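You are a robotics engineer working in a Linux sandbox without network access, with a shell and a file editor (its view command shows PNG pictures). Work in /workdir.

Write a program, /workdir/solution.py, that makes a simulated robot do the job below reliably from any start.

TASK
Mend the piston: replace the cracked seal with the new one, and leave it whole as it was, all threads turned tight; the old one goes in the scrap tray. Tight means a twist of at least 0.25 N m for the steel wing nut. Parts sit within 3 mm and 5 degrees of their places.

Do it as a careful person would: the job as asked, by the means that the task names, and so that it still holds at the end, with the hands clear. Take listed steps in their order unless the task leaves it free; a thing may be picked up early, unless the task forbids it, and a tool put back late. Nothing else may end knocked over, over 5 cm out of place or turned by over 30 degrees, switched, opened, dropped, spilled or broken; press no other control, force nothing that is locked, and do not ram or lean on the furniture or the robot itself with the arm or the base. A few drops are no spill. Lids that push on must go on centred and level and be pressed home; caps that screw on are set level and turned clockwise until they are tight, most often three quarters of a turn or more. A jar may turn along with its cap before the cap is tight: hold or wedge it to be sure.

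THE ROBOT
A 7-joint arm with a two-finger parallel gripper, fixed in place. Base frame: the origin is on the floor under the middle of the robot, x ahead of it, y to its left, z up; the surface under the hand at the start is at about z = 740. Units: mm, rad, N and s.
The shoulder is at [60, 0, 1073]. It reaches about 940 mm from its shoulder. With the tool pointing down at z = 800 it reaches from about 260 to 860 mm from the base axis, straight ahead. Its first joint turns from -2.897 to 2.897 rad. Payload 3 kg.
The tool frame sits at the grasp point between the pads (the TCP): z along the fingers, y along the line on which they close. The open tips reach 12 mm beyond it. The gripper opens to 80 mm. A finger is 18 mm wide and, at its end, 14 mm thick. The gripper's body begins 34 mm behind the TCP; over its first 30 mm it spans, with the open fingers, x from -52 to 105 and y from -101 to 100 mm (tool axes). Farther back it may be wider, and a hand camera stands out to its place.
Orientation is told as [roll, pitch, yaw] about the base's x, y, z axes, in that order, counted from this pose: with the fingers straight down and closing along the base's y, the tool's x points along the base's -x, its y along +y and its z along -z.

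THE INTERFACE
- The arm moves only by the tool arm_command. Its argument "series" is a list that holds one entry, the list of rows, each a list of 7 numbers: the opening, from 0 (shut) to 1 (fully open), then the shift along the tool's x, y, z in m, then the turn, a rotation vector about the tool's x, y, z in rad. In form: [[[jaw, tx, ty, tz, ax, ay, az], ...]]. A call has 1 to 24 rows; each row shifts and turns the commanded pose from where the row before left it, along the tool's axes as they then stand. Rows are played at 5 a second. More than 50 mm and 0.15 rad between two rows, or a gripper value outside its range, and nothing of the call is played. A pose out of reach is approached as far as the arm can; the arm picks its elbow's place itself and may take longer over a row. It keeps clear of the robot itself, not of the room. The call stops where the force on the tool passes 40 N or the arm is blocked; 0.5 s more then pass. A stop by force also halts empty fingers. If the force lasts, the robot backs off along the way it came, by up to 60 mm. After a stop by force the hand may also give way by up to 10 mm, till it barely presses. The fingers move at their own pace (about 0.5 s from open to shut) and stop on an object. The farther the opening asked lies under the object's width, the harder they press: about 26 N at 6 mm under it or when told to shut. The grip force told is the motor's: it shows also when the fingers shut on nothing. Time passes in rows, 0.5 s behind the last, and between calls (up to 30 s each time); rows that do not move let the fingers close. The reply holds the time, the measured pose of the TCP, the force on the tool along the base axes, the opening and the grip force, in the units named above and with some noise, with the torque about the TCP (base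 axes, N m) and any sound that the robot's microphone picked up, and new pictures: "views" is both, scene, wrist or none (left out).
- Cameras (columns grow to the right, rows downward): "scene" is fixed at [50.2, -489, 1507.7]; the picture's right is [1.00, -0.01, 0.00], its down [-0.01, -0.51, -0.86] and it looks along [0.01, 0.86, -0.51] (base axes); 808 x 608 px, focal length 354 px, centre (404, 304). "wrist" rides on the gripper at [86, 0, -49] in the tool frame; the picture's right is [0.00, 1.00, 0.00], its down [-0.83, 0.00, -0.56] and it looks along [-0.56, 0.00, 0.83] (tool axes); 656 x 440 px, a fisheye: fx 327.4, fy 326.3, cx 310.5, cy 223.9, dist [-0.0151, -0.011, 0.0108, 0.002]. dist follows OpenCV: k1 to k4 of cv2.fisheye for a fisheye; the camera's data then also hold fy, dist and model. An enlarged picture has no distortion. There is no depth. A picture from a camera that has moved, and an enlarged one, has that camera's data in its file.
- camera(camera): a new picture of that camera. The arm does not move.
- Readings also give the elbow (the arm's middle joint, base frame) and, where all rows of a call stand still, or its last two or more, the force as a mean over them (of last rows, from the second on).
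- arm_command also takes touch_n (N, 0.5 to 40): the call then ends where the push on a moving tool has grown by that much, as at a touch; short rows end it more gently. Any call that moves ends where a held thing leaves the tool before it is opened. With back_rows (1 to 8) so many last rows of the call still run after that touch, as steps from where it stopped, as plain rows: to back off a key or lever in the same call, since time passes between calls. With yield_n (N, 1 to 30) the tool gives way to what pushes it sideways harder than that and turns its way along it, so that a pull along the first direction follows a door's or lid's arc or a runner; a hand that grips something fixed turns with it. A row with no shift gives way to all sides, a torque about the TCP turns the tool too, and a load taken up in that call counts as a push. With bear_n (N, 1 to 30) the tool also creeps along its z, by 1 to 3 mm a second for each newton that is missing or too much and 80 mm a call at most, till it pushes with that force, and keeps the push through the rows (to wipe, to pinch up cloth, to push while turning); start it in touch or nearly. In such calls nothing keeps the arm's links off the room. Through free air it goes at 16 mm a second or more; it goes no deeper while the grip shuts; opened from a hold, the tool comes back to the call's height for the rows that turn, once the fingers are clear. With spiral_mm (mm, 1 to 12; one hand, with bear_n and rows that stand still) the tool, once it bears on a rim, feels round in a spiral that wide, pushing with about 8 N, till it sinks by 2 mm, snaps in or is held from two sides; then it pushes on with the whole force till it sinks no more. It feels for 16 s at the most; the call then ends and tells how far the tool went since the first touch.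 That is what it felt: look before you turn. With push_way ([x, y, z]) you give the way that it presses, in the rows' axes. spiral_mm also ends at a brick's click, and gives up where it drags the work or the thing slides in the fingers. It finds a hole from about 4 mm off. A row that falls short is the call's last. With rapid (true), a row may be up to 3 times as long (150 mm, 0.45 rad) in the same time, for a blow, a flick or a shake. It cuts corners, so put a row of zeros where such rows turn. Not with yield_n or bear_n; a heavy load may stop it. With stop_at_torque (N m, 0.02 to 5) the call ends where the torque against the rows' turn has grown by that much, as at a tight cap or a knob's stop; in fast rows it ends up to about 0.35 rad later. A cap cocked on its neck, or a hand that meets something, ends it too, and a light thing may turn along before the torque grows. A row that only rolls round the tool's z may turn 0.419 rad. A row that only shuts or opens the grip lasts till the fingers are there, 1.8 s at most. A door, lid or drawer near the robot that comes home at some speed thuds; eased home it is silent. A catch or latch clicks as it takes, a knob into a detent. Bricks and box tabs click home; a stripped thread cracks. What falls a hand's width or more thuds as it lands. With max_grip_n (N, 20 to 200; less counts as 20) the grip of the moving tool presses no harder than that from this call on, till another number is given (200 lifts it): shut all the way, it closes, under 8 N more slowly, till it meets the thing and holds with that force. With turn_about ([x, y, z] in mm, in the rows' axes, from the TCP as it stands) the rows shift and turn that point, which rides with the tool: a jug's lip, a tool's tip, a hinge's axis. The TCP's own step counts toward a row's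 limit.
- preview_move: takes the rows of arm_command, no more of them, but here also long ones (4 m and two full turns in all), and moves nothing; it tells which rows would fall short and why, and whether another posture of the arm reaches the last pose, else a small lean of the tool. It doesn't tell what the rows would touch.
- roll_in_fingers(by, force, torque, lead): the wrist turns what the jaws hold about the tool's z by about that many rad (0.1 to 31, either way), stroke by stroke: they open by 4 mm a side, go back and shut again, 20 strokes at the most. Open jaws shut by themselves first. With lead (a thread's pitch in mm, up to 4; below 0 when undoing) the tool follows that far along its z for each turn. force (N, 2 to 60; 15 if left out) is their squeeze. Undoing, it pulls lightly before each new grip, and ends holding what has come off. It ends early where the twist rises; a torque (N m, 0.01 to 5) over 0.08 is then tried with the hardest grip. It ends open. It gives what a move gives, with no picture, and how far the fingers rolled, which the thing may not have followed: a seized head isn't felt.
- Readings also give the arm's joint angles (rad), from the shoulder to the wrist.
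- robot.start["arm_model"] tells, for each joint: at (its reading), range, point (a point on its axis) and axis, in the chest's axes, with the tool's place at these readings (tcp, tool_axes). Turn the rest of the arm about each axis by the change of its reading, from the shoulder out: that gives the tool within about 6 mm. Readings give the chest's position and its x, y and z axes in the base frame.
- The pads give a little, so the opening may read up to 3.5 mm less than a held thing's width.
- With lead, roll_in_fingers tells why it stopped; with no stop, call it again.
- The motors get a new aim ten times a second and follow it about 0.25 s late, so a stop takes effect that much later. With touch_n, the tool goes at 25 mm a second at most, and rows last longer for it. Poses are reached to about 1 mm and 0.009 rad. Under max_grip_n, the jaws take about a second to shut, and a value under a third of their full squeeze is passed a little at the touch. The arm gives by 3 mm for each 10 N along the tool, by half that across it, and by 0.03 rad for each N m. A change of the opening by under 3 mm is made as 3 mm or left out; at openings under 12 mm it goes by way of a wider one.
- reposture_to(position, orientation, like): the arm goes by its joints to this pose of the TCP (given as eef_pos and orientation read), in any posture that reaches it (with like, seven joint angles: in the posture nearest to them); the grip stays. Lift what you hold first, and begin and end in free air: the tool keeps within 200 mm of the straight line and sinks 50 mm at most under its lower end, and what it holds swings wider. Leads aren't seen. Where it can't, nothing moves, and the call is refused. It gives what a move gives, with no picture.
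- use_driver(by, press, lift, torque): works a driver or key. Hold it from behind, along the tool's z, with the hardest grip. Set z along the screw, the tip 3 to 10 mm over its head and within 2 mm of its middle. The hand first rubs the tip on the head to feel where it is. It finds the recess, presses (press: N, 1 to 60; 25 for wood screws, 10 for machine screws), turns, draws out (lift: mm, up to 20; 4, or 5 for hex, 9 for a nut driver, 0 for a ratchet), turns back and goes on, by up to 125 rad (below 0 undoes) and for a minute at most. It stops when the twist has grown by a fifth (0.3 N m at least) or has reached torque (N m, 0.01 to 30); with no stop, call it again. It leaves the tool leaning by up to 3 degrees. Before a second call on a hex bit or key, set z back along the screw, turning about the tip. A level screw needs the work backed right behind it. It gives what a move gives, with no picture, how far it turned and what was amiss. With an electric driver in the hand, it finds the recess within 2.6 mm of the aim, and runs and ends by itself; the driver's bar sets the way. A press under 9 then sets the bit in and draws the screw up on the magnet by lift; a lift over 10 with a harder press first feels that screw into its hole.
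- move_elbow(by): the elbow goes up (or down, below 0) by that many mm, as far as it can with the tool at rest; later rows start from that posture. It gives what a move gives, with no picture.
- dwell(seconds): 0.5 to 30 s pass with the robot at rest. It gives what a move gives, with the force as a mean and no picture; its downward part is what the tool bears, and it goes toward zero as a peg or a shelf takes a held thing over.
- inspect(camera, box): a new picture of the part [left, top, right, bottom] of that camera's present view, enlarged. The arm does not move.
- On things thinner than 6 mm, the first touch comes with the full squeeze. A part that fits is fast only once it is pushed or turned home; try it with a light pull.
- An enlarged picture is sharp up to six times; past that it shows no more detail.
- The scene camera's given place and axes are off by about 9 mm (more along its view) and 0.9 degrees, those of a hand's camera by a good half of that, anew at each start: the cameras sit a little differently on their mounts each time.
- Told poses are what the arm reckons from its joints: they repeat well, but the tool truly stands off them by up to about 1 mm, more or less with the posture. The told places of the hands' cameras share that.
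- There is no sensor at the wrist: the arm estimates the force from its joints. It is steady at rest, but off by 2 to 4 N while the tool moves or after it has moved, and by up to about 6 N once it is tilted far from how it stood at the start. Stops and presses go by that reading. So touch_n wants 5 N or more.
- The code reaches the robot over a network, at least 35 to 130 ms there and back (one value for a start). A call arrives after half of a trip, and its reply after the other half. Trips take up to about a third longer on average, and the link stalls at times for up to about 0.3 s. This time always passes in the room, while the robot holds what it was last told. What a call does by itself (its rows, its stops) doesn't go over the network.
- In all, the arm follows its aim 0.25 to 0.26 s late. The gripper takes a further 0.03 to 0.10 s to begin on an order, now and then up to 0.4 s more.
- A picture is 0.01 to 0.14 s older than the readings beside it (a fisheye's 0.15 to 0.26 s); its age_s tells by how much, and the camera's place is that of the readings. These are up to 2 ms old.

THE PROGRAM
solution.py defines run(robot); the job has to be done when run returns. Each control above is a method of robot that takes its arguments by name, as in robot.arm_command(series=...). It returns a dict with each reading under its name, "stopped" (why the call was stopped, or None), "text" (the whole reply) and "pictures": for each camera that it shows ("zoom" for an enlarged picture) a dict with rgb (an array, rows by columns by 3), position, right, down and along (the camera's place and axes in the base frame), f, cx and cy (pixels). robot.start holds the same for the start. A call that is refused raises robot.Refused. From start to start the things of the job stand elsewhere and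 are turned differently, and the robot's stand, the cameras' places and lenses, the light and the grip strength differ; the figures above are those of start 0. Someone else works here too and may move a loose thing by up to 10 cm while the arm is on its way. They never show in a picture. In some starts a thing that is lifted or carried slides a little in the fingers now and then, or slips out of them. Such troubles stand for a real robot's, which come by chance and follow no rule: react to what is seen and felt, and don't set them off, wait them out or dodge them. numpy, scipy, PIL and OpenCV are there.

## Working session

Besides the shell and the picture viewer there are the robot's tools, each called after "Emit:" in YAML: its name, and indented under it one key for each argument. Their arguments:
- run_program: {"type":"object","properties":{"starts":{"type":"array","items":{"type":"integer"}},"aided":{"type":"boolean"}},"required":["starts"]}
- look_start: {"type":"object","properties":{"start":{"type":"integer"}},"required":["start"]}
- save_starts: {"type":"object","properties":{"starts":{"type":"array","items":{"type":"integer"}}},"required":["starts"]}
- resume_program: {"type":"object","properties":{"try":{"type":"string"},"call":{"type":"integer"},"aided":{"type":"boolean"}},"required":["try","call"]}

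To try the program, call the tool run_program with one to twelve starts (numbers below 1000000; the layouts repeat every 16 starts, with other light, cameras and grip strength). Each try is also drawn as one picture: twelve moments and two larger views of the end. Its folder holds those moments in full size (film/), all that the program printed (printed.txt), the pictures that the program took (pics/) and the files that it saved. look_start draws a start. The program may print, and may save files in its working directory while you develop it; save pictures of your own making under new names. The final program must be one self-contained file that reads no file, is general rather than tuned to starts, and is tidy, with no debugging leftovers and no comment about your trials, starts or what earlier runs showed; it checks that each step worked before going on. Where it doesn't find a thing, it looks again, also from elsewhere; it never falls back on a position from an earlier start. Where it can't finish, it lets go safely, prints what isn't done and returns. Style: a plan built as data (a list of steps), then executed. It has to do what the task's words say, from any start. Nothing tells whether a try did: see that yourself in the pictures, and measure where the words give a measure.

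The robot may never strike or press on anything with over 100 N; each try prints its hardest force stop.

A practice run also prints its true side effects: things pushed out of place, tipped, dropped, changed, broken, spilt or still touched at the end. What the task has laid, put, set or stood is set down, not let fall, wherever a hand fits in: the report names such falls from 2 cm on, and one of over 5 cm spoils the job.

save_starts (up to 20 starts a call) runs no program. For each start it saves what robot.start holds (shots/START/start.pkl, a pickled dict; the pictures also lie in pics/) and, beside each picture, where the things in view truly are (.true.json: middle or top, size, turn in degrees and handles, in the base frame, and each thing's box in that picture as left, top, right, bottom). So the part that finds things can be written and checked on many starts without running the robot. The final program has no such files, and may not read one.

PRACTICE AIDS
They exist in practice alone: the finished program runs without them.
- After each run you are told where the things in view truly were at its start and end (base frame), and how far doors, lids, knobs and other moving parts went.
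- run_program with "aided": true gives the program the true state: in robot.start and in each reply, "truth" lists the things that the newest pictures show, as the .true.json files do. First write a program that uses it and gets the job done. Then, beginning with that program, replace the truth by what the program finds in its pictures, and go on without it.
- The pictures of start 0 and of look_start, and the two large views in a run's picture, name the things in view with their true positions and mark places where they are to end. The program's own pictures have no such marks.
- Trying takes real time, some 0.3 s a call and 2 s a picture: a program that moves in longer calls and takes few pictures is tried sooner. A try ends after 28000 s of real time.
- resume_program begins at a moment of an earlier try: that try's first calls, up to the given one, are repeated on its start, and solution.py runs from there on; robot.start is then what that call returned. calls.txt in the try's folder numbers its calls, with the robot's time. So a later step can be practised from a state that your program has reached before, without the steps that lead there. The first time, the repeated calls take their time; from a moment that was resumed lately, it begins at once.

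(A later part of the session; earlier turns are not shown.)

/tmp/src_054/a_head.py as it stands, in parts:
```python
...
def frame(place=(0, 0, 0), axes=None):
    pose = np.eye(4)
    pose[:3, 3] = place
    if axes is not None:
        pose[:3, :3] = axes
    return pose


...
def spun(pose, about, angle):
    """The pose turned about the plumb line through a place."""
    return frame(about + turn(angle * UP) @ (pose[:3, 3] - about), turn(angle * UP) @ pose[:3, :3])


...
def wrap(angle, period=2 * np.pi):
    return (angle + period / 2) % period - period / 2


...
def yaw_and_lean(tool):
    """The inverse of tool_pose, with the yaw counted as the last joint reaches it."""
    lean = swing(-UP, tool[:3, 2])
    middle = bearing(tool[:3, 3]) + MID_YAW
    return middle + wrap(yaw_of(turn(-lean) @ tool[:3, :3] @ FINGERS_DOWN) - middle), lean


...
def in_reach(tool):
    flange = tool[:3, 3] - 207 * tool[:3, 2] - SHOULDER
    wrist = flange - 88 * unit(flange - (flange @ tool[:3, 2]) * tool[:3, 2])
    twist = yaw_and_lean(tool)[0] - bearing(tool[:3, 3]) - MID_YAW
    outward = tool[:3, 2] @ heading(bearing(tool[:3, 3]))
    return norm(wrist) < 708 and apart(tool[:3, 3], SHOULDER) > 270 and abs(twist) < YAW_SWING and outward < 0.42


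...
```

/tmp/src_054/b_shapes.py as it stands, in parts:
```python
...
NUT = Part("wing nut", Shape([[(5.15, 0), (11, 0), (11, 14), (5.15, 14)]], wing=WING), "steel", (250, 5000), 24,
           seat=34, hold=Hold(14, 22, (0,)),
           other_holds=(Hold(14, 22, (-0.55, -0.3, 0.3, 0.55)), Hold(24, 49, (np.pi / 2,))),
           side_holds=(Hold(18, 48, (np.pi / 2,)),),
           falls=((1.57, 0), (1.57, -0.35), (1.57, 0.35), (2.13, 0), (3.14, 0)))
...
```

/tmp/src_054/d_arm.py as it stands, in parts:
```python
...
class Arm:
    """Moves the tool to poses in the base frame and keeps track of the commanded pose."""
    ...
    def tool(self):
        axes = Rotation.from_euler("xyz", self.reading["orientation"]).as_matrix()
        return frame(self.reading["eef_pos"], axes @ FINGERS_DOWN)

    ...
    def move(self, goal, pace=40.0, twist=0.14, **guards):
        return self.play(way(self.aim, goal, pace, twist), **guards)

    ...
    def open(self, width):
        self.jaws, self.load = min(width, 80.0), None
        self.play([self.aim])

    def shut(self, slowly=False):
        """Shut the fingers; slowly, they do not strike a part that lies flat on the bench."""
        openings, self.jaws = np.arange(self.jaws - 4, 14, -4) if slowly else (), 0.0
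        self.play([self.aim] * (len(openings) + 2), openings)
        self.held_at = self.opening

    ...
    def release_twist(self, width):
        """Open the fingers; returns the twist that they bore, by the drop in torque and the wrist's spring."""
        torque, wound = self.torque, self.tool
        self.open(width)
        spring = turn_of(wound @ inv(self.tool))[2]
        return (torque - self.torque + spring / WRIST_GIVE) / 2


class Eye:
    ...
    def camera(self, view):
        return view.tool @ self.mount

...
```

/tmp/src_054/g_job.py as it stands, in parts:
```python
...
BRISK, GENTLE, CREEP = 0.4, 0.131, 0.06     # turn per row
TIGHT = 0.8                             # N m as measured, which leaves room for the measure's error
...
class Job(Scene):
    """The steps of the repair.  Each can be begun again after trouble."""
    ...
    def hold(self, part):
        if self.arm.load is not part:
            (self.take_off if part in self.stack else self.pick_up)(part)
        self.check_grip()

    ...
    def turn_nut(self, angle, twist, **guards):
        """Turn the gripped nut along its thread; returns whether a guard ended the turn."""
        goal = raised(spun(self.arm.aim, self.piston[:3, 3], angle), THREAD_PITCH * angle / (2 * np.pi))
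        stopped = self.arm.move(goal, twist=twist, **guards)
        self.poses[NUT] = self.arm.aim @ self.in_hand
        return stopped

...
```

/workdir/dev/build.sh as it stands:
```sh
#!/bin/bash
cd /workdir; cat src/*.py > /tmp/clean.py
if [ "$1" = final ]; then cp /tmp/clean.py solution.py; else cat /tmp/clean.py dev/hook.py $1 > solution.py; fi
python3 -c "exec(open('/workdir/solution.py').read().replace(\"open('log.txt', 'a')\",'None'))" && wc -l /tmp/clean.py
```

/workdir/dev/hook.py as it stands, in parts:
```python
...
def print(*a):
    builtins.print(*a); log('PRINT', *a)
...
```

```bash
cd /workdir && cat > dev/x_tw.py <<'EOF'

def _run(robot):
    robot.start=dict(robot.start); robot.start['pictures']=robot.camera(camera='wrist')['pictures']
    job=Job(Arm(robot)); arm=job.arm; arm.jaws=0
    job.piston=frame([*arm.tool[:2,3],816.3]); job.in_hand=np.eye(4)
    def see(tag):
        robot.camera(camera='scene'); robot.camera(camera='wrist')
        builtins.print(tag,'tool yaw %.1f'%np.degrees(yaw_and_lean(arm.tool)[0]),'Tz %.2f'%arm.torque,'o',arm.opening,'nut',_S['truth'].get('steel wing nut'))
    see('begin')
    for k in range(16):
        if not in_reach(spun(arm.aim, job.piston[:3, 3], -CREEP)): builtins.print('out of reach'); break
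        job.turn_nut(-CREEP, GENTLE); see('creep %d'%k)
        if arm.torque > TIGHT-0.2:
            t=arm.release_twist(NUT.hold.width+12); see('   released %.2f'%t)
            if t>1.25: break
            arm.shut()
EOF
dev/build.sh dev/x_tw.py
```

```text
1561 /tmp/clean.py
```

Emit:
resume_program:
  try: "054_start6003"
  call: 494
  aided: true

```text
start 6003: the program ran to its end; ended at 791 s after 59 calls; force stops 0; side effects: none; picture: runs/055_start6003/film.png
truly, at the start (base frame, mm): backing plate middle [693.0, 339.0, 813.0], turned -45.0 degrees; new seal middle [567.0, 188.0, 749.0], turned -68.0 degrees; brass follower middle [693.0, 339.0, 835.0], turned -45.0 degrees; steel wing nut middle [693.0, 339.0, 864.0], turned -45.0 degrees; cracked seal middle [693.0, 339.0, 825.0], turned -45.0 degrees; scrap tray top [523.0, 523.0, 744.0], turned -45.0 degrees
truly, at the end (base frame, mm): backing plate middle [693.0, 340.0, 813.0], turned -45.0 degrees; new seal middle [693.0, 340.0, 825.0], turned -52.0 degrees; brass follower middle [693.0, 340.0, 835.0], turned -39.0 degrees; steel wing nut middle [693.0, 339.0, 864.0], turned 138.0 degrees; cracked seal middle [524.0, 524.0, 753.0], turned 5.0 degrees; scrap tray top [523.0, 523.0, 744.0], turned -45.0 degrees; scrap tray middle [523.0, 523.0, 754.0], turned -45.0 degrees; leaflet middle [926.0, 525.0, 873.0], turned -26.0 degrees
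begin tool yaw 128.7 Tz 0.05 o 20.6 nut ([693.0, 339.0, 864.0], 161.0, 0)
creep 0 tool yaw 125.4 Tz 0.37 o 20.8 nut ([693.0, 339.0, 864.0], 161.0, 0)
creep 1 tool yaw 122.1 Tz 0.32 o 21.0 nut ([693.0, 339.0, 864.0], 161.0, 0)
creep 2 tool yaw 118.8 Tz 0.42 o 21.2 nut ([693.0, 339.0, 864.0], 160.0, 0)
creep 3 tool yaw 115.5 Tz 0.55 o 21.2 nut ([693.0, 339.0, 864.0], 158.0, 0)
creep 4 tool yaw 112.3 Tz 0.59 o 21.2 nut ([693.0, 339.0, 864.0], 155.0, 0)
creep 5 tool yaw 109.1 Tz 0.84 o 21.4 nut ([693.0, 339.0, 864.0], 152.0, 0)
   released 0.69 tool yaw 107.9 Tz 0.15 o 34.4 nut ([693.0, 339.0, 864.0], 152.0, 0)
creep 6 tool yaw 105.8 Tz 0.92 o 21.6 nut ([693.0, 339.0, 864.0], 149.0, 0)
   released 0.82 tool yaw 104.4 Tz 0.09 o 33.6 nut ([693.0, 339.0, 864.0], 149.0, 0)
creep 7 tool yaw 102.5 Tz 0.95 o 21.6 nut ([693.0, 339.0, 864.0], 146.0, 0)
   released 0.91 tool yaw 100.9 Tz 0.06 o 33.6 nut ([693.0, 339.0, 864.0], 146.0, 0)
creep 8 tool yaw 99.5 Tz 1.17 o 21.6 nut ([693.0, 339.0, 864.0], 144.0, 0)
   released 1.22 tool yaw 97.3 Tz 0.00 o 33.6 nut ([693.0, 339.0, 864.0], 144.0, 0)
creep 9 tool yaw 96.2 Tz 1.16 o 21.8 nut ([693.0, 339.0, 864.0], 141.0, 0)
   released 1.20 tool yaw 94.1 Tz -0.01 o 33.8 nut ([693.0, 339.0, 864.0], 141.0, 0)
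creep 10 tool yaw 93.1 Tz 1.25 o 21.8 nut ([693.0, 339.0, 864.0], 138.0, 0)
   released 1.39 tool yaw 90.4 Tz 0.03 o 33.8 nut ([693.0, 339.0, 864.0], 138.0, 0)
```

```bash
cd /workdir && sed -n 1,60p runs/054_start6003/calls.txt | tr '\n' ';'; cat > dev/x_un.py <<'EOF'

def _run(robot):
    robot.start=dict(robot.start); robot.start['pictures']=robot.camera(camera='wrist')['pictures']
    job=Job(Arm(robot)); arm=job.arm
    job.piston=frame([*arm.tool[:2,3],816.3]); job.in_hand=np.eye(4)
    def see(tag):
        robot.camera(camera='wrist')
        builtins.print(tag,'tool yaw %.1f'%np.degrees(yaw_and_lean(arm.tool)[0]),'Tz %.2f'%arm.torque,'F',arm.reading['wrist_force'],'o',arm.opening,'nut',_S['truth'].get('steel wing nut')[1])
    arm.open(34); see('begin'); arm.shut(); see('shut')
    for k in range(24):
        job.turn_nut(CREEP, GENTLE); see('undo %d'%k)
        if k%3==2:
            t=arm.release_twist(NUT.hold.width+12); builtins.print('   released %.2f'%t)
            arm.shut()
EOF
dev/build.sh dev/x_un.py
```

```text
1 0.1 s camera;2 3.3 s arm_command;3 4.1 s arm_command;4 5.2 s dwell;5 5.3 s inspect;6 5.4 s inspect;7 11.3 s camera;8 11.5 s inspect;9 16.6 s arm_command;10 17.7 s dwell;11 17.8 s inspect;12 22.5 s arm_command;13 23.6 s dwell;14 23.7 s inspect;15 29.3 s arm_command;16 30.4 s dwell;17 30.4 s inspect;18 33.8 s arm_command;19 34.9 s dwell;20 35.0 s camera;21 37.3 s arm_command;22 38.4 s dwell;23 38.5 s camera;24 38.7 s camera;25 40.7 s arm_command;26 41.8 s dwell;27 41.9 s inspect;28 42.7 s camera;29 45.3 s arm_command;30 46.4 s dwell;31 46.5 s inspect;32 49.1 s arm_command;33 51.1 s arm_command;34 52.2 s dwell;35 52.3 s inspect;36 55.4 s arm_command;37 56.2 s arm_command;38 57.0 s arm_command;39 58.1 s arm_command;40 61.1 s arm_command;41 62.5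 s arm_command;42 67.9 s arm_command;43 68.9 s arm_command;44 70.0 s dwell;45 70.0 s inspect;46 72.9 s arm_command;47 74.3 s arm_command;48 76.5 s arm_command;49 77.9 s arm_command;50 79.0 s dwell;51 79.1 s inspect;52 81.9 s arm_command;53 83.1 s arm_command;54 85.4 s arm_command;55 86.6 s arm_command;56 87.6 s dwell;57 87.7 s inspect;58 90.6 s arm_command;59 92.0 s arm_command;60 94.2 s arm_command;1561 /tmp/clean.py
```

Emit:
resume_program:
  try: "054_start6003"
  call: 506
  aided: true

```text
start 6003: the program ran to its end; ended at 819 s after 69 calls; force stops 0; side effects: piston nut is still touched; picture: runs/056_start6003/film.png
truly, at the start (base frame, mm): backing plate middle [693.0, 339.0, 813.0], turned -45.0 degrees; new seal middle [567.0, 188.0, 749.0], turned -68.0 degrees; brass follower middle [693.0, 339.0, 835.0], turned -45.0 degrees; steel wing nut middle [693.0, 339.0, 864.0], turned -45.0 degrees; cracked seal middle [693.0, 339.0, 825.0], turned -45.0 degrees; scrap tray top [523.0, 523.0, 744.0], turned -45.0 degrees
truly, at the end (base frame, mm): backing plate middle [693.0, 340.0, 813.0], turned -45.0 degrees; new seal middle [693.0, 340.0, 825.0], turned -52.0 degrees; brass follower middle [693.0, 340.0, 835.0], turned -39.0 degrees; steel wing nut middle [693.0, 339.0, 864.0], turned 147.0 degrees; cracked seal middle [524.0, 524.0, 753.0], turned 5.0 degrees; scrap tray top [523.0, 523.0, 744.0], turned -45.0 degrees; scrap tray middle [523.0, 523.0, 754.0], turned -45.0 degrees; leaflet middle [926.0, 525.0, 873.0], turned -26.0 degrees
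begin tool yaw 101.2 Tz -0.08 F [1.9, 1.5, -2.3] o 34.4 nut 146.0
shut tool yaw 102.3 Tz 0.62 F [-1.0, 0.8, -1.4] o 21.6 nut 146.0
undo 0 tool yaw 104.3 Tz -0.08 F [2.5, 1.2, -0.9] o 21.2 nut 146.0
undo 1 tool yaw 107.7 Tz 0.13 F [3.6, -0.3, -2.9] o 21.0 nut 146.0
undo 2 tool yaw 111.3 Tz 0.25 F [2.9, 2.0, -2.6] o 20.8 nut 146.0
   released 0.03
undo 3 tool yaw 114.7 Tz 0.17 F [2.4, 1.0, -2.4] o 20.6 nut 146.0
undo 4 tool yaw 118.0 Tz 0.20 F [2.4, 1.5, -2.3] o 20.2 nut 146.0
undo 5 tool yaw 121.6 Tz 0.18 F [1.7, 2.3, -1.4] o 19.8 nut 146.0
   released 0.03
undo 6 tool yaw 124.5 Tz -0.09 F [3.1, 0.5, -2.9] o 19.8 nut 146.0
undo 7 tool yaw 127.8 Tz -0.24 F [-0.1, -1.2, -0.4] o 20.0 nut 146.0
undo 8 tool yaw 131.3 Tz -0.11 F [1.4, -0.2, -1.9] o 20.4 nut 146.0
   released -0.32
undo 9 tool yaw 134.9 Tz 0.02 F [0.7, 1.1, -2.7] o 20.6 nut 147.0
undo 10 tool yaw 138.3 Tz -0.05 F [0.2, 0.4, -0.5] o 20.8 nut 147.0
undo 11 tool yaw 142.0 Tz 0.06 F [2.0, 0.5, -2.0] o 21.2 nut 147.0
   released -0.04
undo 12 tool yaw 145.2 Tz -0.11 F [2.5, 2.9, -1.3] o 21.2 nut 147.0
undo 13 tool yaw 149.0 Tz -0.14 F [2.6, -0.7, -1.1] o 21.2 nut 147.0
undo 14 tool yaw 152.4 Tz -0.07 F [0.1, 0.3, -0.1] o 21.0 nut 147.0
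   released -0.02
undo 15 tool yaw 155.7 Tz -0.03 F [1.1, -0.4, -1.5] o 20.8 nut 147.0
undo 16 tool yaw 159.4 Tz 0.00 F [0.1, -0.1, -3.3] o 20.6 nut 147.0
undo 17 tool yaw 163.0 Tz 0.09 F [0.4, -0.5, -2.2] o 20.4 nut 147.0
   released 0.06
undo 18 tool yaw 166.5 Tz 0.09 F [0.9, -0.5, -1.2] o 19.8 nut 147.0
undo 19 tool yaw 169.4 Tz -0.10 F [2.5, 1.8, -2.6] o 19.8 nut 147.0
undo 20 tool yaw 172.3 Tz -0.30 F [3.4, 1.8, -1.9] o 19.8 nut 147.0
   released -0.53
undo 21 tool yaw 175.8 Tz -0.12 F [1.5, 0.2, -2.0] o 20.2 nut 147.0
undo 22 tool yaw 179.3 Tz -0.11 F [2.6, 0.5, -0.8] o 20.6 nut 147.0
undo 23 tool yaw 183.0 Tz -0.24 F [2.1, 0.1, -0.6] o 20.8 nut 147.0
   released -0.27
```

```bash
cd /workdir && cat > dev/x_un.py <<'EOF'

def _run(robot):
    robot.start=dict(robot.start); robot.start['pictures']=robot.camera(camera='wrist')['pictures']
    job=Job(Arm(robot)); arm=job.arm
    job.piston=frame([*arm.tool[:2,3],816.3]); job.in_hand=np.eye(4)
    def see(tag):
        robot.camera(camera='wrist')
        builtins.print(tag,'tool yaw %.1f'%np.degrees(yaw_and_lean(arm.tool)[0]),'Tz %.2f'%arm.torque,'o',arm.opening,'nut',_S['truth'].get('steel wing nut')[1])
    arm.open(66); see('begin')
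    y=yaw_and_lean(arm.tool)[0]; n=np.radians(_S['truth'].get('steel wing nut')[1])
    arm.move(spun(arm.aim,job.piston[:3,3],wrap(n-y,np.pi)+np.radians(32)),twist=0.3); arm.shut(); see('shut')
    for k in range(14):
        if not in_reach(spun(arm.aim, job.piston[:3, 3], CREEP)): break
        job.turn_nut(CREEP, GENTLE); see('undo %d'%k)
        t=arm.release_twist(NUT.hold.width+12); builtins.print('   released %.2f'%t)
        arm.shut()
    arm.open(66)
EOF
dev/build.sh dev/x_un.py
```

```text
1561 /tmp/clean.py
```

Emit:
resume_program:
  try: "054_start6003"
  call: 506
  aided: true

```text
start 6003: the program ran to its end; ended at 819 s after 55 calls; force stops 0; side effects: none; picture: runs/057_start6003/film.png
truly, at the start (base frame, mm): backing plate middle [693.0, 339.0, 813.0], turned -45.0 degrees; new seal middle [567.0, 188.0, 749.0], turned -68.0 degrees; brass follower middle [693.0, 339.0, 835.0], turned -45.0 degrees; steel wing nut middle [693.0, 339.0, 864.0], turned -45.0 degrees; cracked seal middle [693.0, 339.0, 825.0], turned -45.0 degrees; scrap tray top [523.0, 523.0, 744.0], turned -45.0 degrees
truly, at the end (base frame, mm): backing plate middle [693.0, 340.0, 813.0], turned -45.0 degrees; new seal middle [693.0, 340.0, 825.0], turned -52.0 degrees; brass follower middle [693.0, 340.0, 835.0], turned -39.0 degrees; steel wing nut middle [693.0, 339.0, 864.0], turned 176.0 degrees; cracked seal middle [524.0, 524.0, 753.0], turned 5.0 degrees; scrap tray top [523.0, 523.0, 744.0], turned -45.0 degrees; scrap tray middle [523.0, 523.0, 754.0], turned -45.0 degrees; leaflet middle [926.0, 525.0, 873.0], turned -26.0 degrees
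begin tool yaw 101.2 Tz -0.08 o 66.4 nut 146.0
shut tool yaw 177.8 Tz -0.11 o 20.4 nut 146.0
undo 0 tool yaw 180.7 Tz -0.01 o 20.6 nut 146.0
   released -0.23
undo 1 tool yaw 184.4 Tz -0.07 o 21.0 nut 147.0
   released -0.15
undo 2 tool yaw 187.5 Tz -0.12 o 21.2 nut 147.0
   released -0.27
undo 3 tool yaw 190.4 Tz -0.58 o 21.4 nut 147.0
   released -0.71
undo 4 tool yaw 193.8 Tz -0.54 o 21.2 nut 150.0
   released -0.64
undo 5 tool yaw 197.5 Tz -0.56 o 21.4 nut 154.0
   released -0.53
undo 6 tool yaw 201.1 Tz -0.35 o 21.2 nut 158.0
   released -0.33
undo 7 tool yaw 204.6 Tz -0.36 o 21.2 nut 162.0
   released -0.33
undo 8 tool yaw 208.2 Tz -0.33 o 21.2 nut 165.0
   released -0.35
undo 9 tool yaw 211.9 Tz -0.05 o 21.2 nut 169.0
   released -0.03
undo 10 tool yaw 215.4 Tz -0.16 o 21.2 nut 173.0
   released -0.05
undo 11 tool yaw 218.7 Tz -0.08 o 21.2 nut 176.0
   released -0.24
```

Emit:
resume_program:
  try: "054_start6003"
  call: 40
  aided: true

```text
start 6003: the program ran to its end; ended at 110 s after 63 calls; force stops 0; side effects: none; picture: runs/058_start6003/film.png
truly, at the start (base frame, mm): backing plate middle [693.0, 339.0, 813.0], turned -45.0 degrees; new seal middle [567.0, 188.0, 749.0], turned -68.0 degrees; brass follower middle [693.0, 339.0, 835.0], turned -45.0 degrees; steel wing nut middle [693.0, 339.0, 864.0], turned -45.0 degrees; cracked seal middle [693.0, 339.0, 825.0], turned -45.0 degrees; scrap tray top [523.0, 523.0, 744.0], turned -45.0 degrees
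truly, at the end (base frame, mm): backing plate middle [693.0, 339.0, 813.0], turned -45.0 degrees; new seal middle [567.0, 188.0, 749.0], turned -68.0 degrees; brass follower middle [693.0, 339.0, 835.0], turned -45.0 degrees; steel wing nut middle [693.0, 339.0, 864.0], turned 12.0 degrees; cracked seal middle [693.0, 339.0, 825.0], turned -45.0 degrees; scrap tray top [523.0, 523.0, 744.0], turned -45.0 degrees; scrap tray middle [523.0, 523.0, 754.0], turned -45.0 degrees; leaflet middle [926.0, 525.0, 873.0], turned -26.0 degrees
begin tool yaw -44.4 Tz 0.27 o 66.0 nut -45.0
shut tool yaw -13.1 Tz 0.04 o 20.6 nut -45.0
undo 0 tool yaw -9.8 Tz -0.03 o 20.4 nut -41.0
   released -0.04
undo 1 tool yaw -6.5 Tz -0.07 o 20.4 nut -38.0
   released -0.02
undo 2 tool yaw -3.1 Tz -0.13 o 20.4 nut -34.0
   released -0.16
undo 3 tool yaw 0.4 Tz -0.01 o 20.4 nut -31.0
   released -0.19
undo 4 tool yaw 3.9 Tz 0.03 o 20.4 nut -27.0
   released -0.03
undo 5 tool yaw 7.2 Tz 0.11 o 20.4 nut -22.0
   released -0.10
undo 6 tool yaw 11.0 Tz 0.03 o 19.8 nut -12.0
   released -0.02
undo 7 tool yaw 14.2 Tz 0.11 o 19.8 nut -9.0
   released -0.03
undo 8 tool yaw 17.6 Tz -0.03 o 19.8 nut -6.0
   released -0.02
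undo 9 tool yaw 21.2 Tz -0.03 o 19.8 nut -2.0
   released -0.03
undo 10 tool yaw 24.6 Tz 0.06 o 19.8 nut 1.0
   released 0.02
undo 11 tool yaw 28.1 Tz 0.02 o 19.8 nut 5.0
   released 0.02
undo 12 tool yaw 31.6 Tz 0.14 o 19.8 nut 8.0
   released 0.02
undo 13 tool yaw 34.8 Tz 0.14 o 19.8 nut 12.0
   released -0.02
```

```bash
cd /workdir && cat > dev/x_un.py <<'EOF'

def _run(robot):
    robot.start=dict(robot.start); robot.start['pictures']=robot.camera(camera='wrist')['pictures']
    job=Job(Arm(robot)); arm=job.arm
    job.piston=frame([*arm.tool[:2,3],816.3]); job.in_hand=np.eye(4)
    def nut():
        robot.camera(camera='wrist'); return _S['truth'].get('steel wing nut')[1]
    arm.open(66); n0=nut()
    y=yaw_and_lean(arm.tool)[0]; n=np.radians(n0)
    arm.move(spun(arm.aim,job.piston[:3,3],wrap(n-y,np.pi)+np.radians(34)),twist=0.3); arm.shut()
    out=[]
    for k in range(10):
        if not in_reach(spun(arm.aim, job.piston[:3, 3], CREEP)): out.append('reach'); break
        job.turn_nut(CREEP, GENTLE); t=arm.release_twist(NUT.hold.width+12); d=wrap(nut()-n0,360)
        out.append('%+.0f deg: %.2f'%(d,-t))
        if d>7: break
        arm.shut()
    arm.open(66); builtins.print('z %.0f'%arm.tool[2,3], 'UNDO', '; '.join(out))
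EOF
dev/build.sh dev/x_un.py
python3 - <<'EOF'
import glob
for d in sorted(glob.glob('/workdir/runs/054_start*')):
    L=[l.split() for l in open(d+'/calls.txt')]
    L=[(int(l[0]),float(l[1]),l[3]) for l in L]
    i=len(L)-1
    while not all(x[2]=='arm_command' for x in L[i-7:i+1]): i-=1
    print(d[-4:], [(L[k][0], round(L[k][1]-L[k-1][1],1)) for k in range(i-5,i+1)])
EOF
```

```text
1561 /tmp/clean.py
6000 [(387, 1.3), (388, 0.8), (389, 1.0), (390, 1.0), (391, 1.2), (392, 2.0)]
6001 [(363, 1.2), (364, 0.7), (365, 1.4), (366, 0.9), (367, 1.1), (368, 2.0)]
6002 [(399, 0.8), (400, 0.8), (401, 0.9), (402, 1.0), (403, 1.1), (404, 2.2)]
6003 [(503, 1.2), (504, 0.8), (505, 1.0), (506, 1.0), (507, 1.2), (508, 2.6)]
6004 [(422, 0.8), (423, 0.7), (424, 0.8), (425, 1.0), (426, 1.1), (427, 2.0)]
6005 [(360, 1.3), (361, 0.8), (362, 1.0), (363, 1.0), (364, 1.2), (365, 2.0)]
6006 [(385, 1.2), (386, 0.8), (387, 1.1), (388, 1.0), (389, 1.2), (390, 2.4)]
6007 [(388, 1.2), (389, 0.9), (390, 1.0), (391, 1.1), (392, 1.2), (393, 2.2)]
6008 [(372, 0.8), (373, 0.8), (374, 1.1), (375, 1.0), (376, 1.3), (377, 2.2)]
6011 [(408, 1.2), (409, 1.0), (410, 1.1), (411, 1.2), (412, 1.2), (413, 2.1)]
6012 [(381, 0.8), (382, 0.8), (383, 1.0), (384, 1.0), (385, 1.3), (386, 2.2)]
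6013 [(394, 0.8), (395, 0.7), (396, 0.9), (397, 1.0), (398, 1.1), (399, 2.1)]
```

Emit:
resume_program:
  try: "054_start6000"
  call: 390
  aided: true

```text
start 6000: the program ran to its end; ended at 614 s after 29 calls; force stops 0; side effects: none; picture: runs/059_start6000/film.png
truly, at the start (base frame, mm): backing plate middle [622.0, 481.0, 813.0], turned -45.0 degrees; new seal middle [717.0, 374.0, 749.0], turned 32.0 degrees; brass follower middle [622.0, 481.0, 835.0], turned -45.0 degrees; steel wing nut middle [622.0, 481.0, 864.0], turned -45.0 degrees; cracked seal middle [622.0, 481.0, 825.0], turned -45.0 degrees; scrap tray top [453.0, 665.0, 744.0], turned -45.0 degrees
truly, at the end (base frame, mm): backing plate middle [622.0, 481.0, 813.0], turned -45.0 degrees; new seal middle [622.0, 481.0, 825.0], turned 73.0 degrees; brass follower middle [621.0, 481.0, 835.0], turned -45.0 degrees; steel wing nut middle [622.0, 481.0, 864.0], turned -36.0 degrees; cracked seal middle [453.0, 665.0, 753.0], turned -11.0 degrees; scrap tray top [453.0, 665.0, 744.0], turned -45.0 degrees; scrap tray middle [453.0, 665.0, 754.0], turned -45.0 degrees; leaflet middle [862.0, 668.0, 873.0], turned -27.0 degrees
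z 865 UNDO +1 deg: 0.33; +1 deg: 0.10; +1 deg: 0.40; +2 deg: 0.89; +5 deg: 0.61; +9 deg: 0.54
```

Emit:
resume_program:
  try: "054_start6001"
  call: 366
  aided: true

```text
start 6001: the program ran to its end; ended at 556 s after 29 calls; force stops 0; side effects: none; picture: runs/060_start6001/film.png
truly, at the start (base frame, mm): backing plate middle [622.0, 410.0, 813.0], turned -45.0 degrees; new seal middle [522.0, 312.0, 749.0], turned -25.0 degrees; brass follower middle [622.0, 410.0, 835.0], turned -45.0 degrees; steel wing nut middle [622.0, 410.0, 864.0], turned -45.0 degrees; cracked seal middle [622.0, 410.0, 825.0], turned -45.0 degrees; scrap tray top [452.0, 594.0, 744.0], turned -45.0 degrees
truly, at the end (base frame, mm): backing plate middle [622.0, 411.0, 813.0], turned -44.0 degrees; new seal middle [623.0, 410.0, 825.0], turned -23.0 degrees; brass follower middle [622.0, 411.0, 835.0], turned -45.0 degrees; steel wing nut middle [622.0, 410.0, 864.0], turned 148.0 degrees; cracked seal middle [453.0, 595.0, 753.0], turned -69.0 degrees; scrap tray top [452.0, 594.0, 744.0], turned -45.0 degrees; scrap tray middle [452.0, 594.0, 754.0], turned -45.0 degrees; leaflet middle [782.0, 661.0, 873.0], turned -45.0 degrees
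z 864 UNDO +0 deg: 0.27; +0 deg: 0.23; +1 deg: 0.44; +3 deg: 0.66; +7 deg: 0.53; +11 deg: 0.42
```

Emit:
resume_program:
  try: "054_start6002"
  call: 402
  aided: true

```text
start 6002: the program ran to its end; ended at 596 s after 25 calls; force stops 0; side effects: none; picture: runs/061_start6002/film.png
truly, at the start (base frame, mm): backing plate middle [693.0, 269.0, 813.0], turned -45.0 degrees; new seal middle [650.0, 134.0, 749.0], turned -143.0 degrees; brass follower middle [693.0, 269.0, 835.0], turned -45.0 degrees; steel wing nut middle [693.0, 269.0, 864.0], turned -45.0 degrees; cracked seal middle [693.0, 269.0, 825.0], turned -45.0 degrees; scrap tray top [523.0, 453.0, 744.0], turned -45.0 degrees
truly, at the end (base frame, mm): backing plate middle [693.0, 269.0, 813.0], turned -45.0 degrees; new seal middle [694.0, 269.0, 825.0], turned -148.0 degrees; brass follower middle [693.0, 269.0, 835.0], turned -44.0 degrees; steel wing nut middle [693.0, 269.0, 864.0], turned 141.0 degrees; cracked seal middle [523.0, 453.0, 753.0], turned -54.0 degrees; scrap tray top [523.0, 453.0, 744.0], turned -45.0 degrees; scrap tray middle [523.0, 453.0, 754.0], turned -45.0 degrees; leaflet middle [873.0, 534.0, 873.0], turned -34.0 degrees
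z 865 UNDO +0 deg: 0.28; +0 deg: 0.13; +0 deg: 0.57; +3 deg: 0.59; +8 deg: 0.45
```

Emit:
resume_program:
  try: "054_start6004"
  call: 425
  aided: true

```text
start 6004: the program ran to its end; ended at 674 s after 29 calls; force stops 0; side effects: none; picture: runs/062_start6004/film.png
truly, at the start (base frame, mm): backing plate middle [658.0, 446.0, 813.0], turned -45.0 degrees; new seal middle [759.0, 231.0, 749.0], turned -145.0 degrees; brass follower middle [658.0, 446.0, 835.0], turned -45.0 degrees; steel wing nut middle [658.0, 446.0, 864.0], turned -45.0 degrees; cracked seal middle [658.0, 446.0, 825.0], turned -45.0 degrees; scrap tray top [488.0, 629.0, 744.0], turned -45.0 degrees
truly, at the end (base frame, mm): backing plate middle [657.0, 446.0, 813.0], turned -45.0 degrees; new seal middle [657.0, 445.0, 825.0], turned -126.0 degrees; brass follower middle [658.0, 446.0, 835.0], turned -45.0 degrees; steel wing nut middle [658.0, 446.0, 864.0], turned 145.0 degrees; cracked seal middle [488.0, 630.0, 753.0], turned -70.0 degrees; scrap tray top [488.0, 629.0, 744.0], turned -45.0 degrees; scrap tray middle [488.0, 629.0, 754.0], turned -45.0 degrees; leaflet middle [870.0, 680.0, 873.0], turned -29.0 degrees
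z 865 UNDO +0 deg: 0.27; +0 deg: 0.26; +0 deg: 0.50; +3 deg: 0.86; +6 deg: 0.68; +11 deg: 0.33
```

Emit:
resume_program:
  try: "054_start6005"
  call: 363
  aided: true

```text
start 6005: the program ran to its end; ended at 564 s after 29 calls; force stops 0; side effects: none; picture: runs/063_start6005/film.png
truly, at the start (base frame, mm): backing plate middle [587.0, 375.0, 813.0], turned -45.0 degrees; new seal middle [548.0, 178.0, 749.0], turned -125.0 degrees; brass follower middle [587.0, 375.0, 835.0], turned -45.0 degrees; steel wing nut middle [587.0, 375.0, 864.0], turned -45.0 degrees; cracked seal middle [587.0, 375.0, 825.0], turned -45.0 degrees; scrap tray top [417.0, 559.0, 744.0], turned -45.0 degrees
truly, at the end (base frame, mm): backing plate middle [587.0, 374.0, 813.0], turned -45.0 degrees; new seal middle [587.0, 374.0, 825.0], turned -109.0 degrees; brass follower middle [587.0, 374.0, 835.0], turned -43.0 degrees; steel wing nut middle [587.0, 375.0, 864.0], turned -31.0 degrees; cracked seal middle [418.0, 560.0, 753.0], turned -68.0 degrees; scrap tray top [417.0, 559.0, 744.0], turned -45.0 degrees; scrap tray middle [417.0, 559.0, 754.0], turned -45.0 degrees; leaflet middle [868.0, 518.0, 873.0], turned -25.0 degrees
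z 864 UNDO +0 deg: 0.25; +0 deg: 0.28; +0 deg: 0.60; +3 deg: 0.66; +7 deg: 0.52; +12 deg: 0.35
```

Emit:
resume_program:
  try: "054_start6006"
  call: 388
  aided: true

```text
start 6006: the program ran to its end; ended at 603 s after 25 calls; force stops 0; side effects: none; picture: runs/064_start6006/film.png
truly, at the start (base frame, mm): backing plate middle [693.0, 269.0, 813.0], turned -45.0 degrees; new seal middle [846.0, 130.0, 749.0], turned -4.0 degrees; brass follower middle [693.0, 269.0, 835.0], turned -45.0 degrees; steel wing nut middle [693.0, 269.0, 864.0], turned -45.0 degrees; cracked seal middle [693.0, 269.0, 825.0], turned -45.0 degrees; scrap tray top [523.0, 453.0, 744.0], turned -45.0 degrees
truly, at the end (base frame, mm): backing plate middle [693.0, 268.0, 813.0], turned -45.0 degrees; new seal middle [693.0, 269.0, 825.0], turned 9.0 degrees; brass follower middle [693.0, 268.0, 835.0], turned -45.0 degrees; steel wing nut middle [693.0, 269.0, 864.0], turned 146.0 degrees; cracked seal middle [523.0, 453.0, 753.0], turned -54.0 degrees; scrap tray top [523.0, 453.0, 744.0], turned -45.0 degrees; scrap tray middle [523.0, 453.0, 754.0], turned -45.0 degrees; leaflet middle [900.0, 466.0, 873.0], turned -32.0 degrees
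z 865 UNDO +0 deg: 0.29; +0 deg: 0.07; +0 deg: 0.57; +4 deg: 0.66; +8 deg: 0.59
```

Emit:
resume_program:
  try: "054_start6007"
  call: 391
  aided: true

```text
start 6007: the program ran to its end; ended at 607 s after 25 calls; force stops 0; side effects: none; picture: runs/065_start6007/film.png
truly, at the start (base frame, mm): backing plate middle [658.0, 375.0, 813.0], turned -45.0 degrees; new seal middle [623.0, 171.0, 749.0], turned -108.0 degrees; brass follower middle [658.0, 375.0, 835.0], turned -45.0 degrees; steel wing nut middle [658.0, 375.0, 864.0], turned -45.0 degrees; cracked seal middle [658.0, 375.0, 825.0], turned -45.0 degrees; scrap tray top [488.0, 559.0, 744.0], turned -45.0 degrees
truly, at the end (base frame, mm): backing plate middle [657.0, 376.0, 813.0], turned -44.0 degrees; new seal middle [658.0, 376.0, 825.0], turned -92.0 degrees; brass follower middle [657.0, 376.0, 835.0], turned -55.0 degrees; steel wing nut middle [658.0, 375.0, 864.0], turned -36.0 degrees; cracked seal middle [488.0, 559.0, 753.0], turned 6.0 degrees; scrap tray top [488.0, 559.0, 744.0], turned -45.0 degrees; leaflet middle [869.0, 556.0, 873.0], turned -31.0 degrees; scrap tray middle [488.0, 559.0, 754.0], turned -45.0 degrees
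z 865 UNDO +0 deg: 0.49; +0 deg: 0.39; +1 deg: 0.59; +4 deg: 0.60; +8 deg: 0.39
```

Emit:
resume_program:
  try: "054_start6008"
  call: 375
  aided: true

```text
start 6008: the program ran to its end; ended at 597 s after 29 calls; force stops 0; side effects: none; picture: runs/066_start6008/film.png
truly, at the start (base frame, mm): backing plate middle [728.0, 375.0, 813.0], turned -45.0 degrees; new seal middle [635.0, 181.0, 749.0], turned 139.0 degrees; brass follower middle [728.0, 375.0, 835.0], turned -45.0 degrees; steel wing nut middle [728.0, 375.0, 864.0], turned -45.0 degrees; cracked seal middle [728.0, 375.0, 825.0], turned -45.0 degrees; scrap tray top [559.0, 559.0, 744.0], turned -45.0 degrees
truly, at the end (base frame, mm): backing plate middle [728.0, 376.0, 813.0], turned -44.0 degrees; new seal middle [728.0, 375.0, 825.0], turned 151.0 degrees; brass follower middle [729.0, 375.0, 835.0], turned -39.0 degrees; steel wing nut middle [728.0, 375.0, 864.0], turned -32.0 degrees; cracked seal middle [561.0, 559.0, 753.0], turned 4.0 degrees; scrap tray top [559.0, 559.0, 744.0], turned -45.0 degrees; leaflet middle [929.0, 444.0, 873.0], turned -45.0 degrees; scrap tray middle [559.0, 559.0, 754.0], turned -45.0 degrees
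z 865 UNDO +0 deg: 0.08; +0 deg: 0.08; +0 deg: 0.58; +3 deg: 0.51; +6 deg: 0.68; +11 deg: 0.37
```

Emit:
resume_program:
  try: "054_start6011"
  call: 411
  aided: true

```text
start 6011: the program ran to its end; ended at 608 s after 29 calls; force stops 0; side effects: none; picture: runs/067_start6011/film.png
truly, at the start (base frame, mm): backing plate middle [680.0, -100.0, 813.0], turned -90.0 degrees; new seal middle [491.0, -164.0, 749.0], turned 74.0 degrees; brass follower middle [680.0, -100.0, 835.0], turned -90.0 degrees; steel wing nut middle [680.0, -100.0, 864.0], turned -90.0 degrees; cracked seal middle [680.0, -100.0, 825.0], turned -90.0 degrees; scrap tray top [690.0, 150.0, 744.0], turned -90.0 degrees
truly, at the end (base frame, mm): backing plate middle [680.0, -101.0, 813.0], turned -90.0 degrees; new seal middle [679.0, -101.0, 825.0], turned 87.0 degrees; brass follower middle [679.0, -101.0, 835.0], turned -89.0 degrees; steel wing nut middle [680.0, -100.0, 864.0], turned 107.0 degrees; cracked seal middle [690.0, 149.0, 753.0], turned -112.0 degrees; scrap tray top [690.0, 150.0, 744.0], turned -90.0 degrees; leaflet middle [906.0, -142.0, 873.0], turned -85.0 degrees; scrap tray middle [690.0, 150.0, 754.0], turned -90.0 degrees
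z 864 UNDO +0 deg: 0.29; +0 deg: 0.14; +1 deg: 0.43; +3 deg: 0.45; +7 deg: 0.39; +11 deg: 0.37
```

Emit:
resume_program:
  try: "054_start6012"
  call: 384
  aided: true

```text
start 6012: the program ran to its end; ended at 584 s after 25 calls; force stops 0; side effects: none; picture: runs/068_start6012/film.png
truly, at the start (base frame, mm): backing plate middle [658.0, 304.0, 813.0], turned -45.0 degrees; new seal middle [811.0, 248.0, 749.0], turned -21.0 degrees; brass follower middle [658.0, 304.0, 835.0], turned -45.0 degrees; steel wing nut middle [658.0, 304.0, 864.0], turned -45.0 degrees; cracked seal middle [658.0, 304.0, 825.0], turned -45.0 degrees; scrap tray top [634.0, 185.0, 744.0], turned -106.0 degrees
truly, at the end (base frame, mm): backing plate middle [658.0, 304.0, 813.0], turned -45.0 degrees; new seal middle [658.0, 304.0, 825.0], turned -27.0 degrees; brass follower middle [657.0, 304.0, 835.0], turned -40.0 degrees; steel wing nut middle [658.0, 304.0, 864.0], turned -36.0 degrees; cracked seal middle [633.0, 185.0, 753.0], turned -129.0 degrees; scrap tray top [634.0, 185.0, 744.0], turned -106.0 degrees; scrap tray middle [634.0, 185.0, 754.0], turned -106.0 degrees; leaflet middle [847.0, 526.0, 873.0], turned -39.0 degrees
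z 866 UNDO +0 deg: 0.29; +0 deg: 0.14; +0 deg: 0.64; +3 deg: 0.67; +8 deg: 0.57
```

Emit:
resume_program:
  try: "054_start6013"
  call: 397
  aided: true

```text
start 6013: the program ran to its end; ended at 593 s after 25 calls; force stops 0; side effects: none; picture: runs/069_start6013/film.png
truly, at the start (base frame, mm): backing plate middle [780.0, -200.0, 813.0], turned -90.0 degrees; new seal middle [849.0, -250.0, 749.0], turned -27.0 degrees; brass follower middle [780.0, -200.0, 835.0], turned -90.0 degrees; steel wing nut middle [780.0, -200.0, 864.0], turned -90.0 degrees; cracked seal middle [780.0, -200.0, 825.0], turned -90.0 degrees; scrap tray top [790.0, 50.0, 744.0], turned -90.0 degrees
truly, at the end (base frame, mm): backing plate middle [780.0, -200.0, 813.0], turned -90.0 degrees; new seal middle [780.0, -200.0, 825.0], turned 137.0 degrees; brass follower middle [779.0, -200.0, 835.0], turned -83.0 degrees; steel wing nut middle [780.0, -200.0, 864.0], turned -81.0 degrees; cracked seal middle [791.0, 50.0, 753.0], turned -40.0 degrees; scrap tray top [790.0, 50.0, 744.0], turned -90.0 degrees; scrap tray middle [790.0, 50.0, 754.0], turned -90.0 degrees; leaflet middle [1121.0, -146.0, 873.0], turned -85.0 degrees
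z 864 UNDO +0 deg: 0.30; +0 deg: 0.45; +1 deg: 0.55; +4 deg: 0.56; +8 deg: 0.20
```

```bash
cd /workdir && dev/build.sh final && cmp solution.py runs/054_start6003/solution.py && echo identical && grep -n "open(\|pickle\|truth" solution.py | grep -v "arm.open\|def open\|self.open"
```

```text
1561 /tmp/clean.py
identical
```

Emit:
run_program:
  starts: [6009,6010,6014,6015]

```text
start 6009: the program ran to its end; ended at 554 s after 379 calls; force stops 0; side effects: none; picture: runs/070_start6009/film.png
truly, at the start (base frame, mm): backing plate middle [693.0, 410.0, 813.0], turned -45.0 degrees; new seal middle [765.0, 201.0, 749.0], turned -17.0 degrees; brass follower middle [693.0, 410.0, 835.0], turned -45.0 degrees; steel wing nut middle [693.0, 410.0, 864.0], turned -45.0 degrees; cracked seal middle [693.0, 410.0, 825.0], turned -45.0 degrees; scrap tray top [523.0, 594.0, 744.0], turned -45.0 degrees
truly, at the end (base frame, mm): backing plate middle [693.0, 410.0, 813.0], turned -44.0 degrees; new seal middle [694.0, 410.0, 825.0], turned 0.0 degrees; brass follower middle [694.0, 410.0, 835.0], turned -43.0 degrees; steel wing nut middle [693.0, 410.0, 864.0], turned -42.0 degrees; cracked seal middle [524.0, 593.0, 753.0], turned 6.0 degrees; scrap tray top [523.0, 594.0, 744.0], turned -45.0 degrees
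The piston has its new seal, and the cracked one is in the scrap tray.

start 6010: the program ran to its end; ended at 589 s after 415 calls; force stops 0; side effects: none; picture: runs/070_start6010/film.png
truly, at the start (base frame, mm): backing plate middle [658.0, 304.0, 813.0], turned -45.0 degrees; new seal middle [597.0, 223.0, 749.0], turned 56.0 degrees; brass follower middle [658.0, 304.0, 835.0], turned -45.0 degrees; steel wing nut middle [658.0, 304.0, 864.0], turned -45.0 degrees; cracked seal middle [658.0, 304.0, 825.0], turned -45.0 degrees; scrap tray top [488.0, 488.0, 744.0], turned -45.0 degrees
truly, at the end (base frame, mm): backing plate middle [658.0, 304.0, 813.0], turned -44.0 degrees; new seal middle [658.0, 305.0, 825.0], turned 60.0 degrees; brass follower middle [658.0, 304.0, 835.0], turned -40.0 degrees; steel wing nut middle [658.0, 304.0, 864.0], turned -38.0 degrees; cracked seal middle [491.0, 488.0, 753.0], turned 7.0 degrees; scrap tray top [488.0, 488.0, 744.0], turned -45.0 degrees; scrap tray middle [488.0, 488.0, 754.0], turned -45.0 degrees
Trouble: the wing nut slipped out of the fingers.
Trouble: the fingers did not get hold of the wing nut.
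The piston has its new seal, and the cracked one is in the scrap tray.

start 6014: the program ran to its end; ended at 532 s after 377 calls; force stops 0; side effects: none; picture: runs/070_start6014/film.png
truly, at the start (base frame, mm): backing plate middle [658.0, 446.0, 813.0], turned -45.0 degrees; new seal middle [708.0, 152.0, 749.0], turned -97.0 degrees; brass follower middle [658.0, 446.0, 835.0], turned -45.0 degrees; steel wing nut middle [658.0, 446.0, 864.0], turned -45.0 degrees; cracked seal middle [658.0, 446.0, 825.0], turned -45.0 degrees; scrap tray top [488.0, 629.0, 744.0], turned -45.0 degrees
truly, at the end (base frame, mm): backing plate middle [657.0, 446.0, 813.0], turned -45.0 degrees; new seal middle [657.0, 446.0, 825.0], turned -72.0 degrees; brass follower middle [658.0, 445.0, 835.0], turned -45.0 degrees; steel wing nut middle [658.0, 446.0, 864.0], turned -45.0 degrees; cracked seal middle [488.0, 629.0, 753.0], turned -70.0 degrees; scrap tray top [488.0, 629.0, 744.0], turned -45.0 degrees
The piston has its new seal, and the cracked one is in the scrap tray.

start 6015: the program ran to its end; ended at 779 s after 516 calls; force stops 0; side effects: none; picture: runs/070_start6015/film.png
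truly, at the start (base frame, mm): backing plate middle [693.0, 339.0, 813.0], turned -45.0 degrees; new seal middle [836.0, 238.0, 749.0], turned -74.0 degrees; brass follower middle [693.0, 339.0, 835.0], turned -45.0 degrees; steel wing nut middle [693.0, 339.0, 864.0], turned -45.0 degrees; cracked seal middle [693.0, 339.0, 825.0], turned -45.0 degrees; scrap tray top [523.0, 523.0, 744.0], turned -45.0 degrees
truly, at the end (base frame, mm): backing plate middle [693.0, 339.0, 813.0], turned -45.0 degrees; new seal middle [693.0, 340.0, 825.0], turned -63.0 degrees; brass follower middle [693.0, 340.0, 835.0], turned -45.0 degrees; steel wing nut middle [693.0, 339.0, 864.0], turned -42.0 degrees; cracked seal middle [525.0, 524.0, 753.0], turned 5.0 degrees; scrap tray top [523.0, 523.0, 744.0], turned -45.0 degrees; scrap tray middle [523.0, 523.0, 754.0], turned -45.0 degrees
Trouble: the follower is no longer where it was.
Trouble: the wing nut slipped out of the fingers.
Trouble: the wing nut slipped out of the fingers.
The piston has its new seal, and the cracked one is in the scrap tray.
```

View /workdir/runs/070_start6015/film.png

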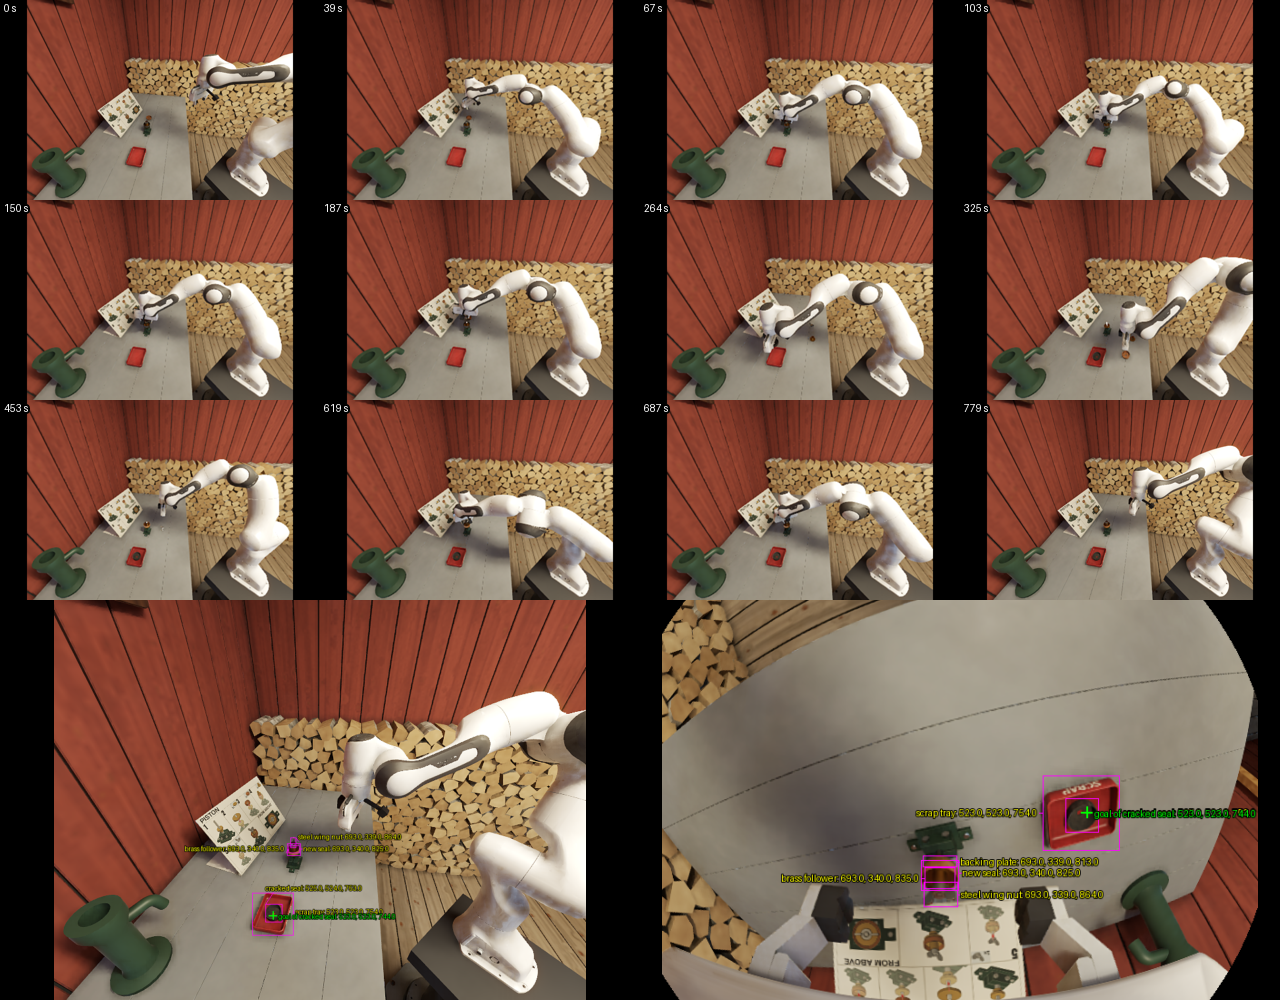

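```bash
cd /workdir && cmp solution.py runs/070_start6015/solution.py && echo identical; cat runs/054_start*/printed.txt runs/070_start*/printed.txt | sort | uniq -c; grep -l slipped runs/054_start*/printed.txt runs/070_start*/printed.txt | wc -l
```

```text
identical
     16 The piston has its new seal, and the cracked one is in the scrap tray.
      1 Trouble: the fingers did not get hold of the wing nut.
      1 Trouble: the follower did not go down the rod.
      4 Trouble: the follower is no longer where it was.
      3 Trouble: the follower slipped out of the fingers.
      1 Trouble: the new seal is no longer where it was.
      1 Trouble: the pictures of the piston do not agree.
      8 Trouble: the wing nut slipped out of the fingers.
6
```

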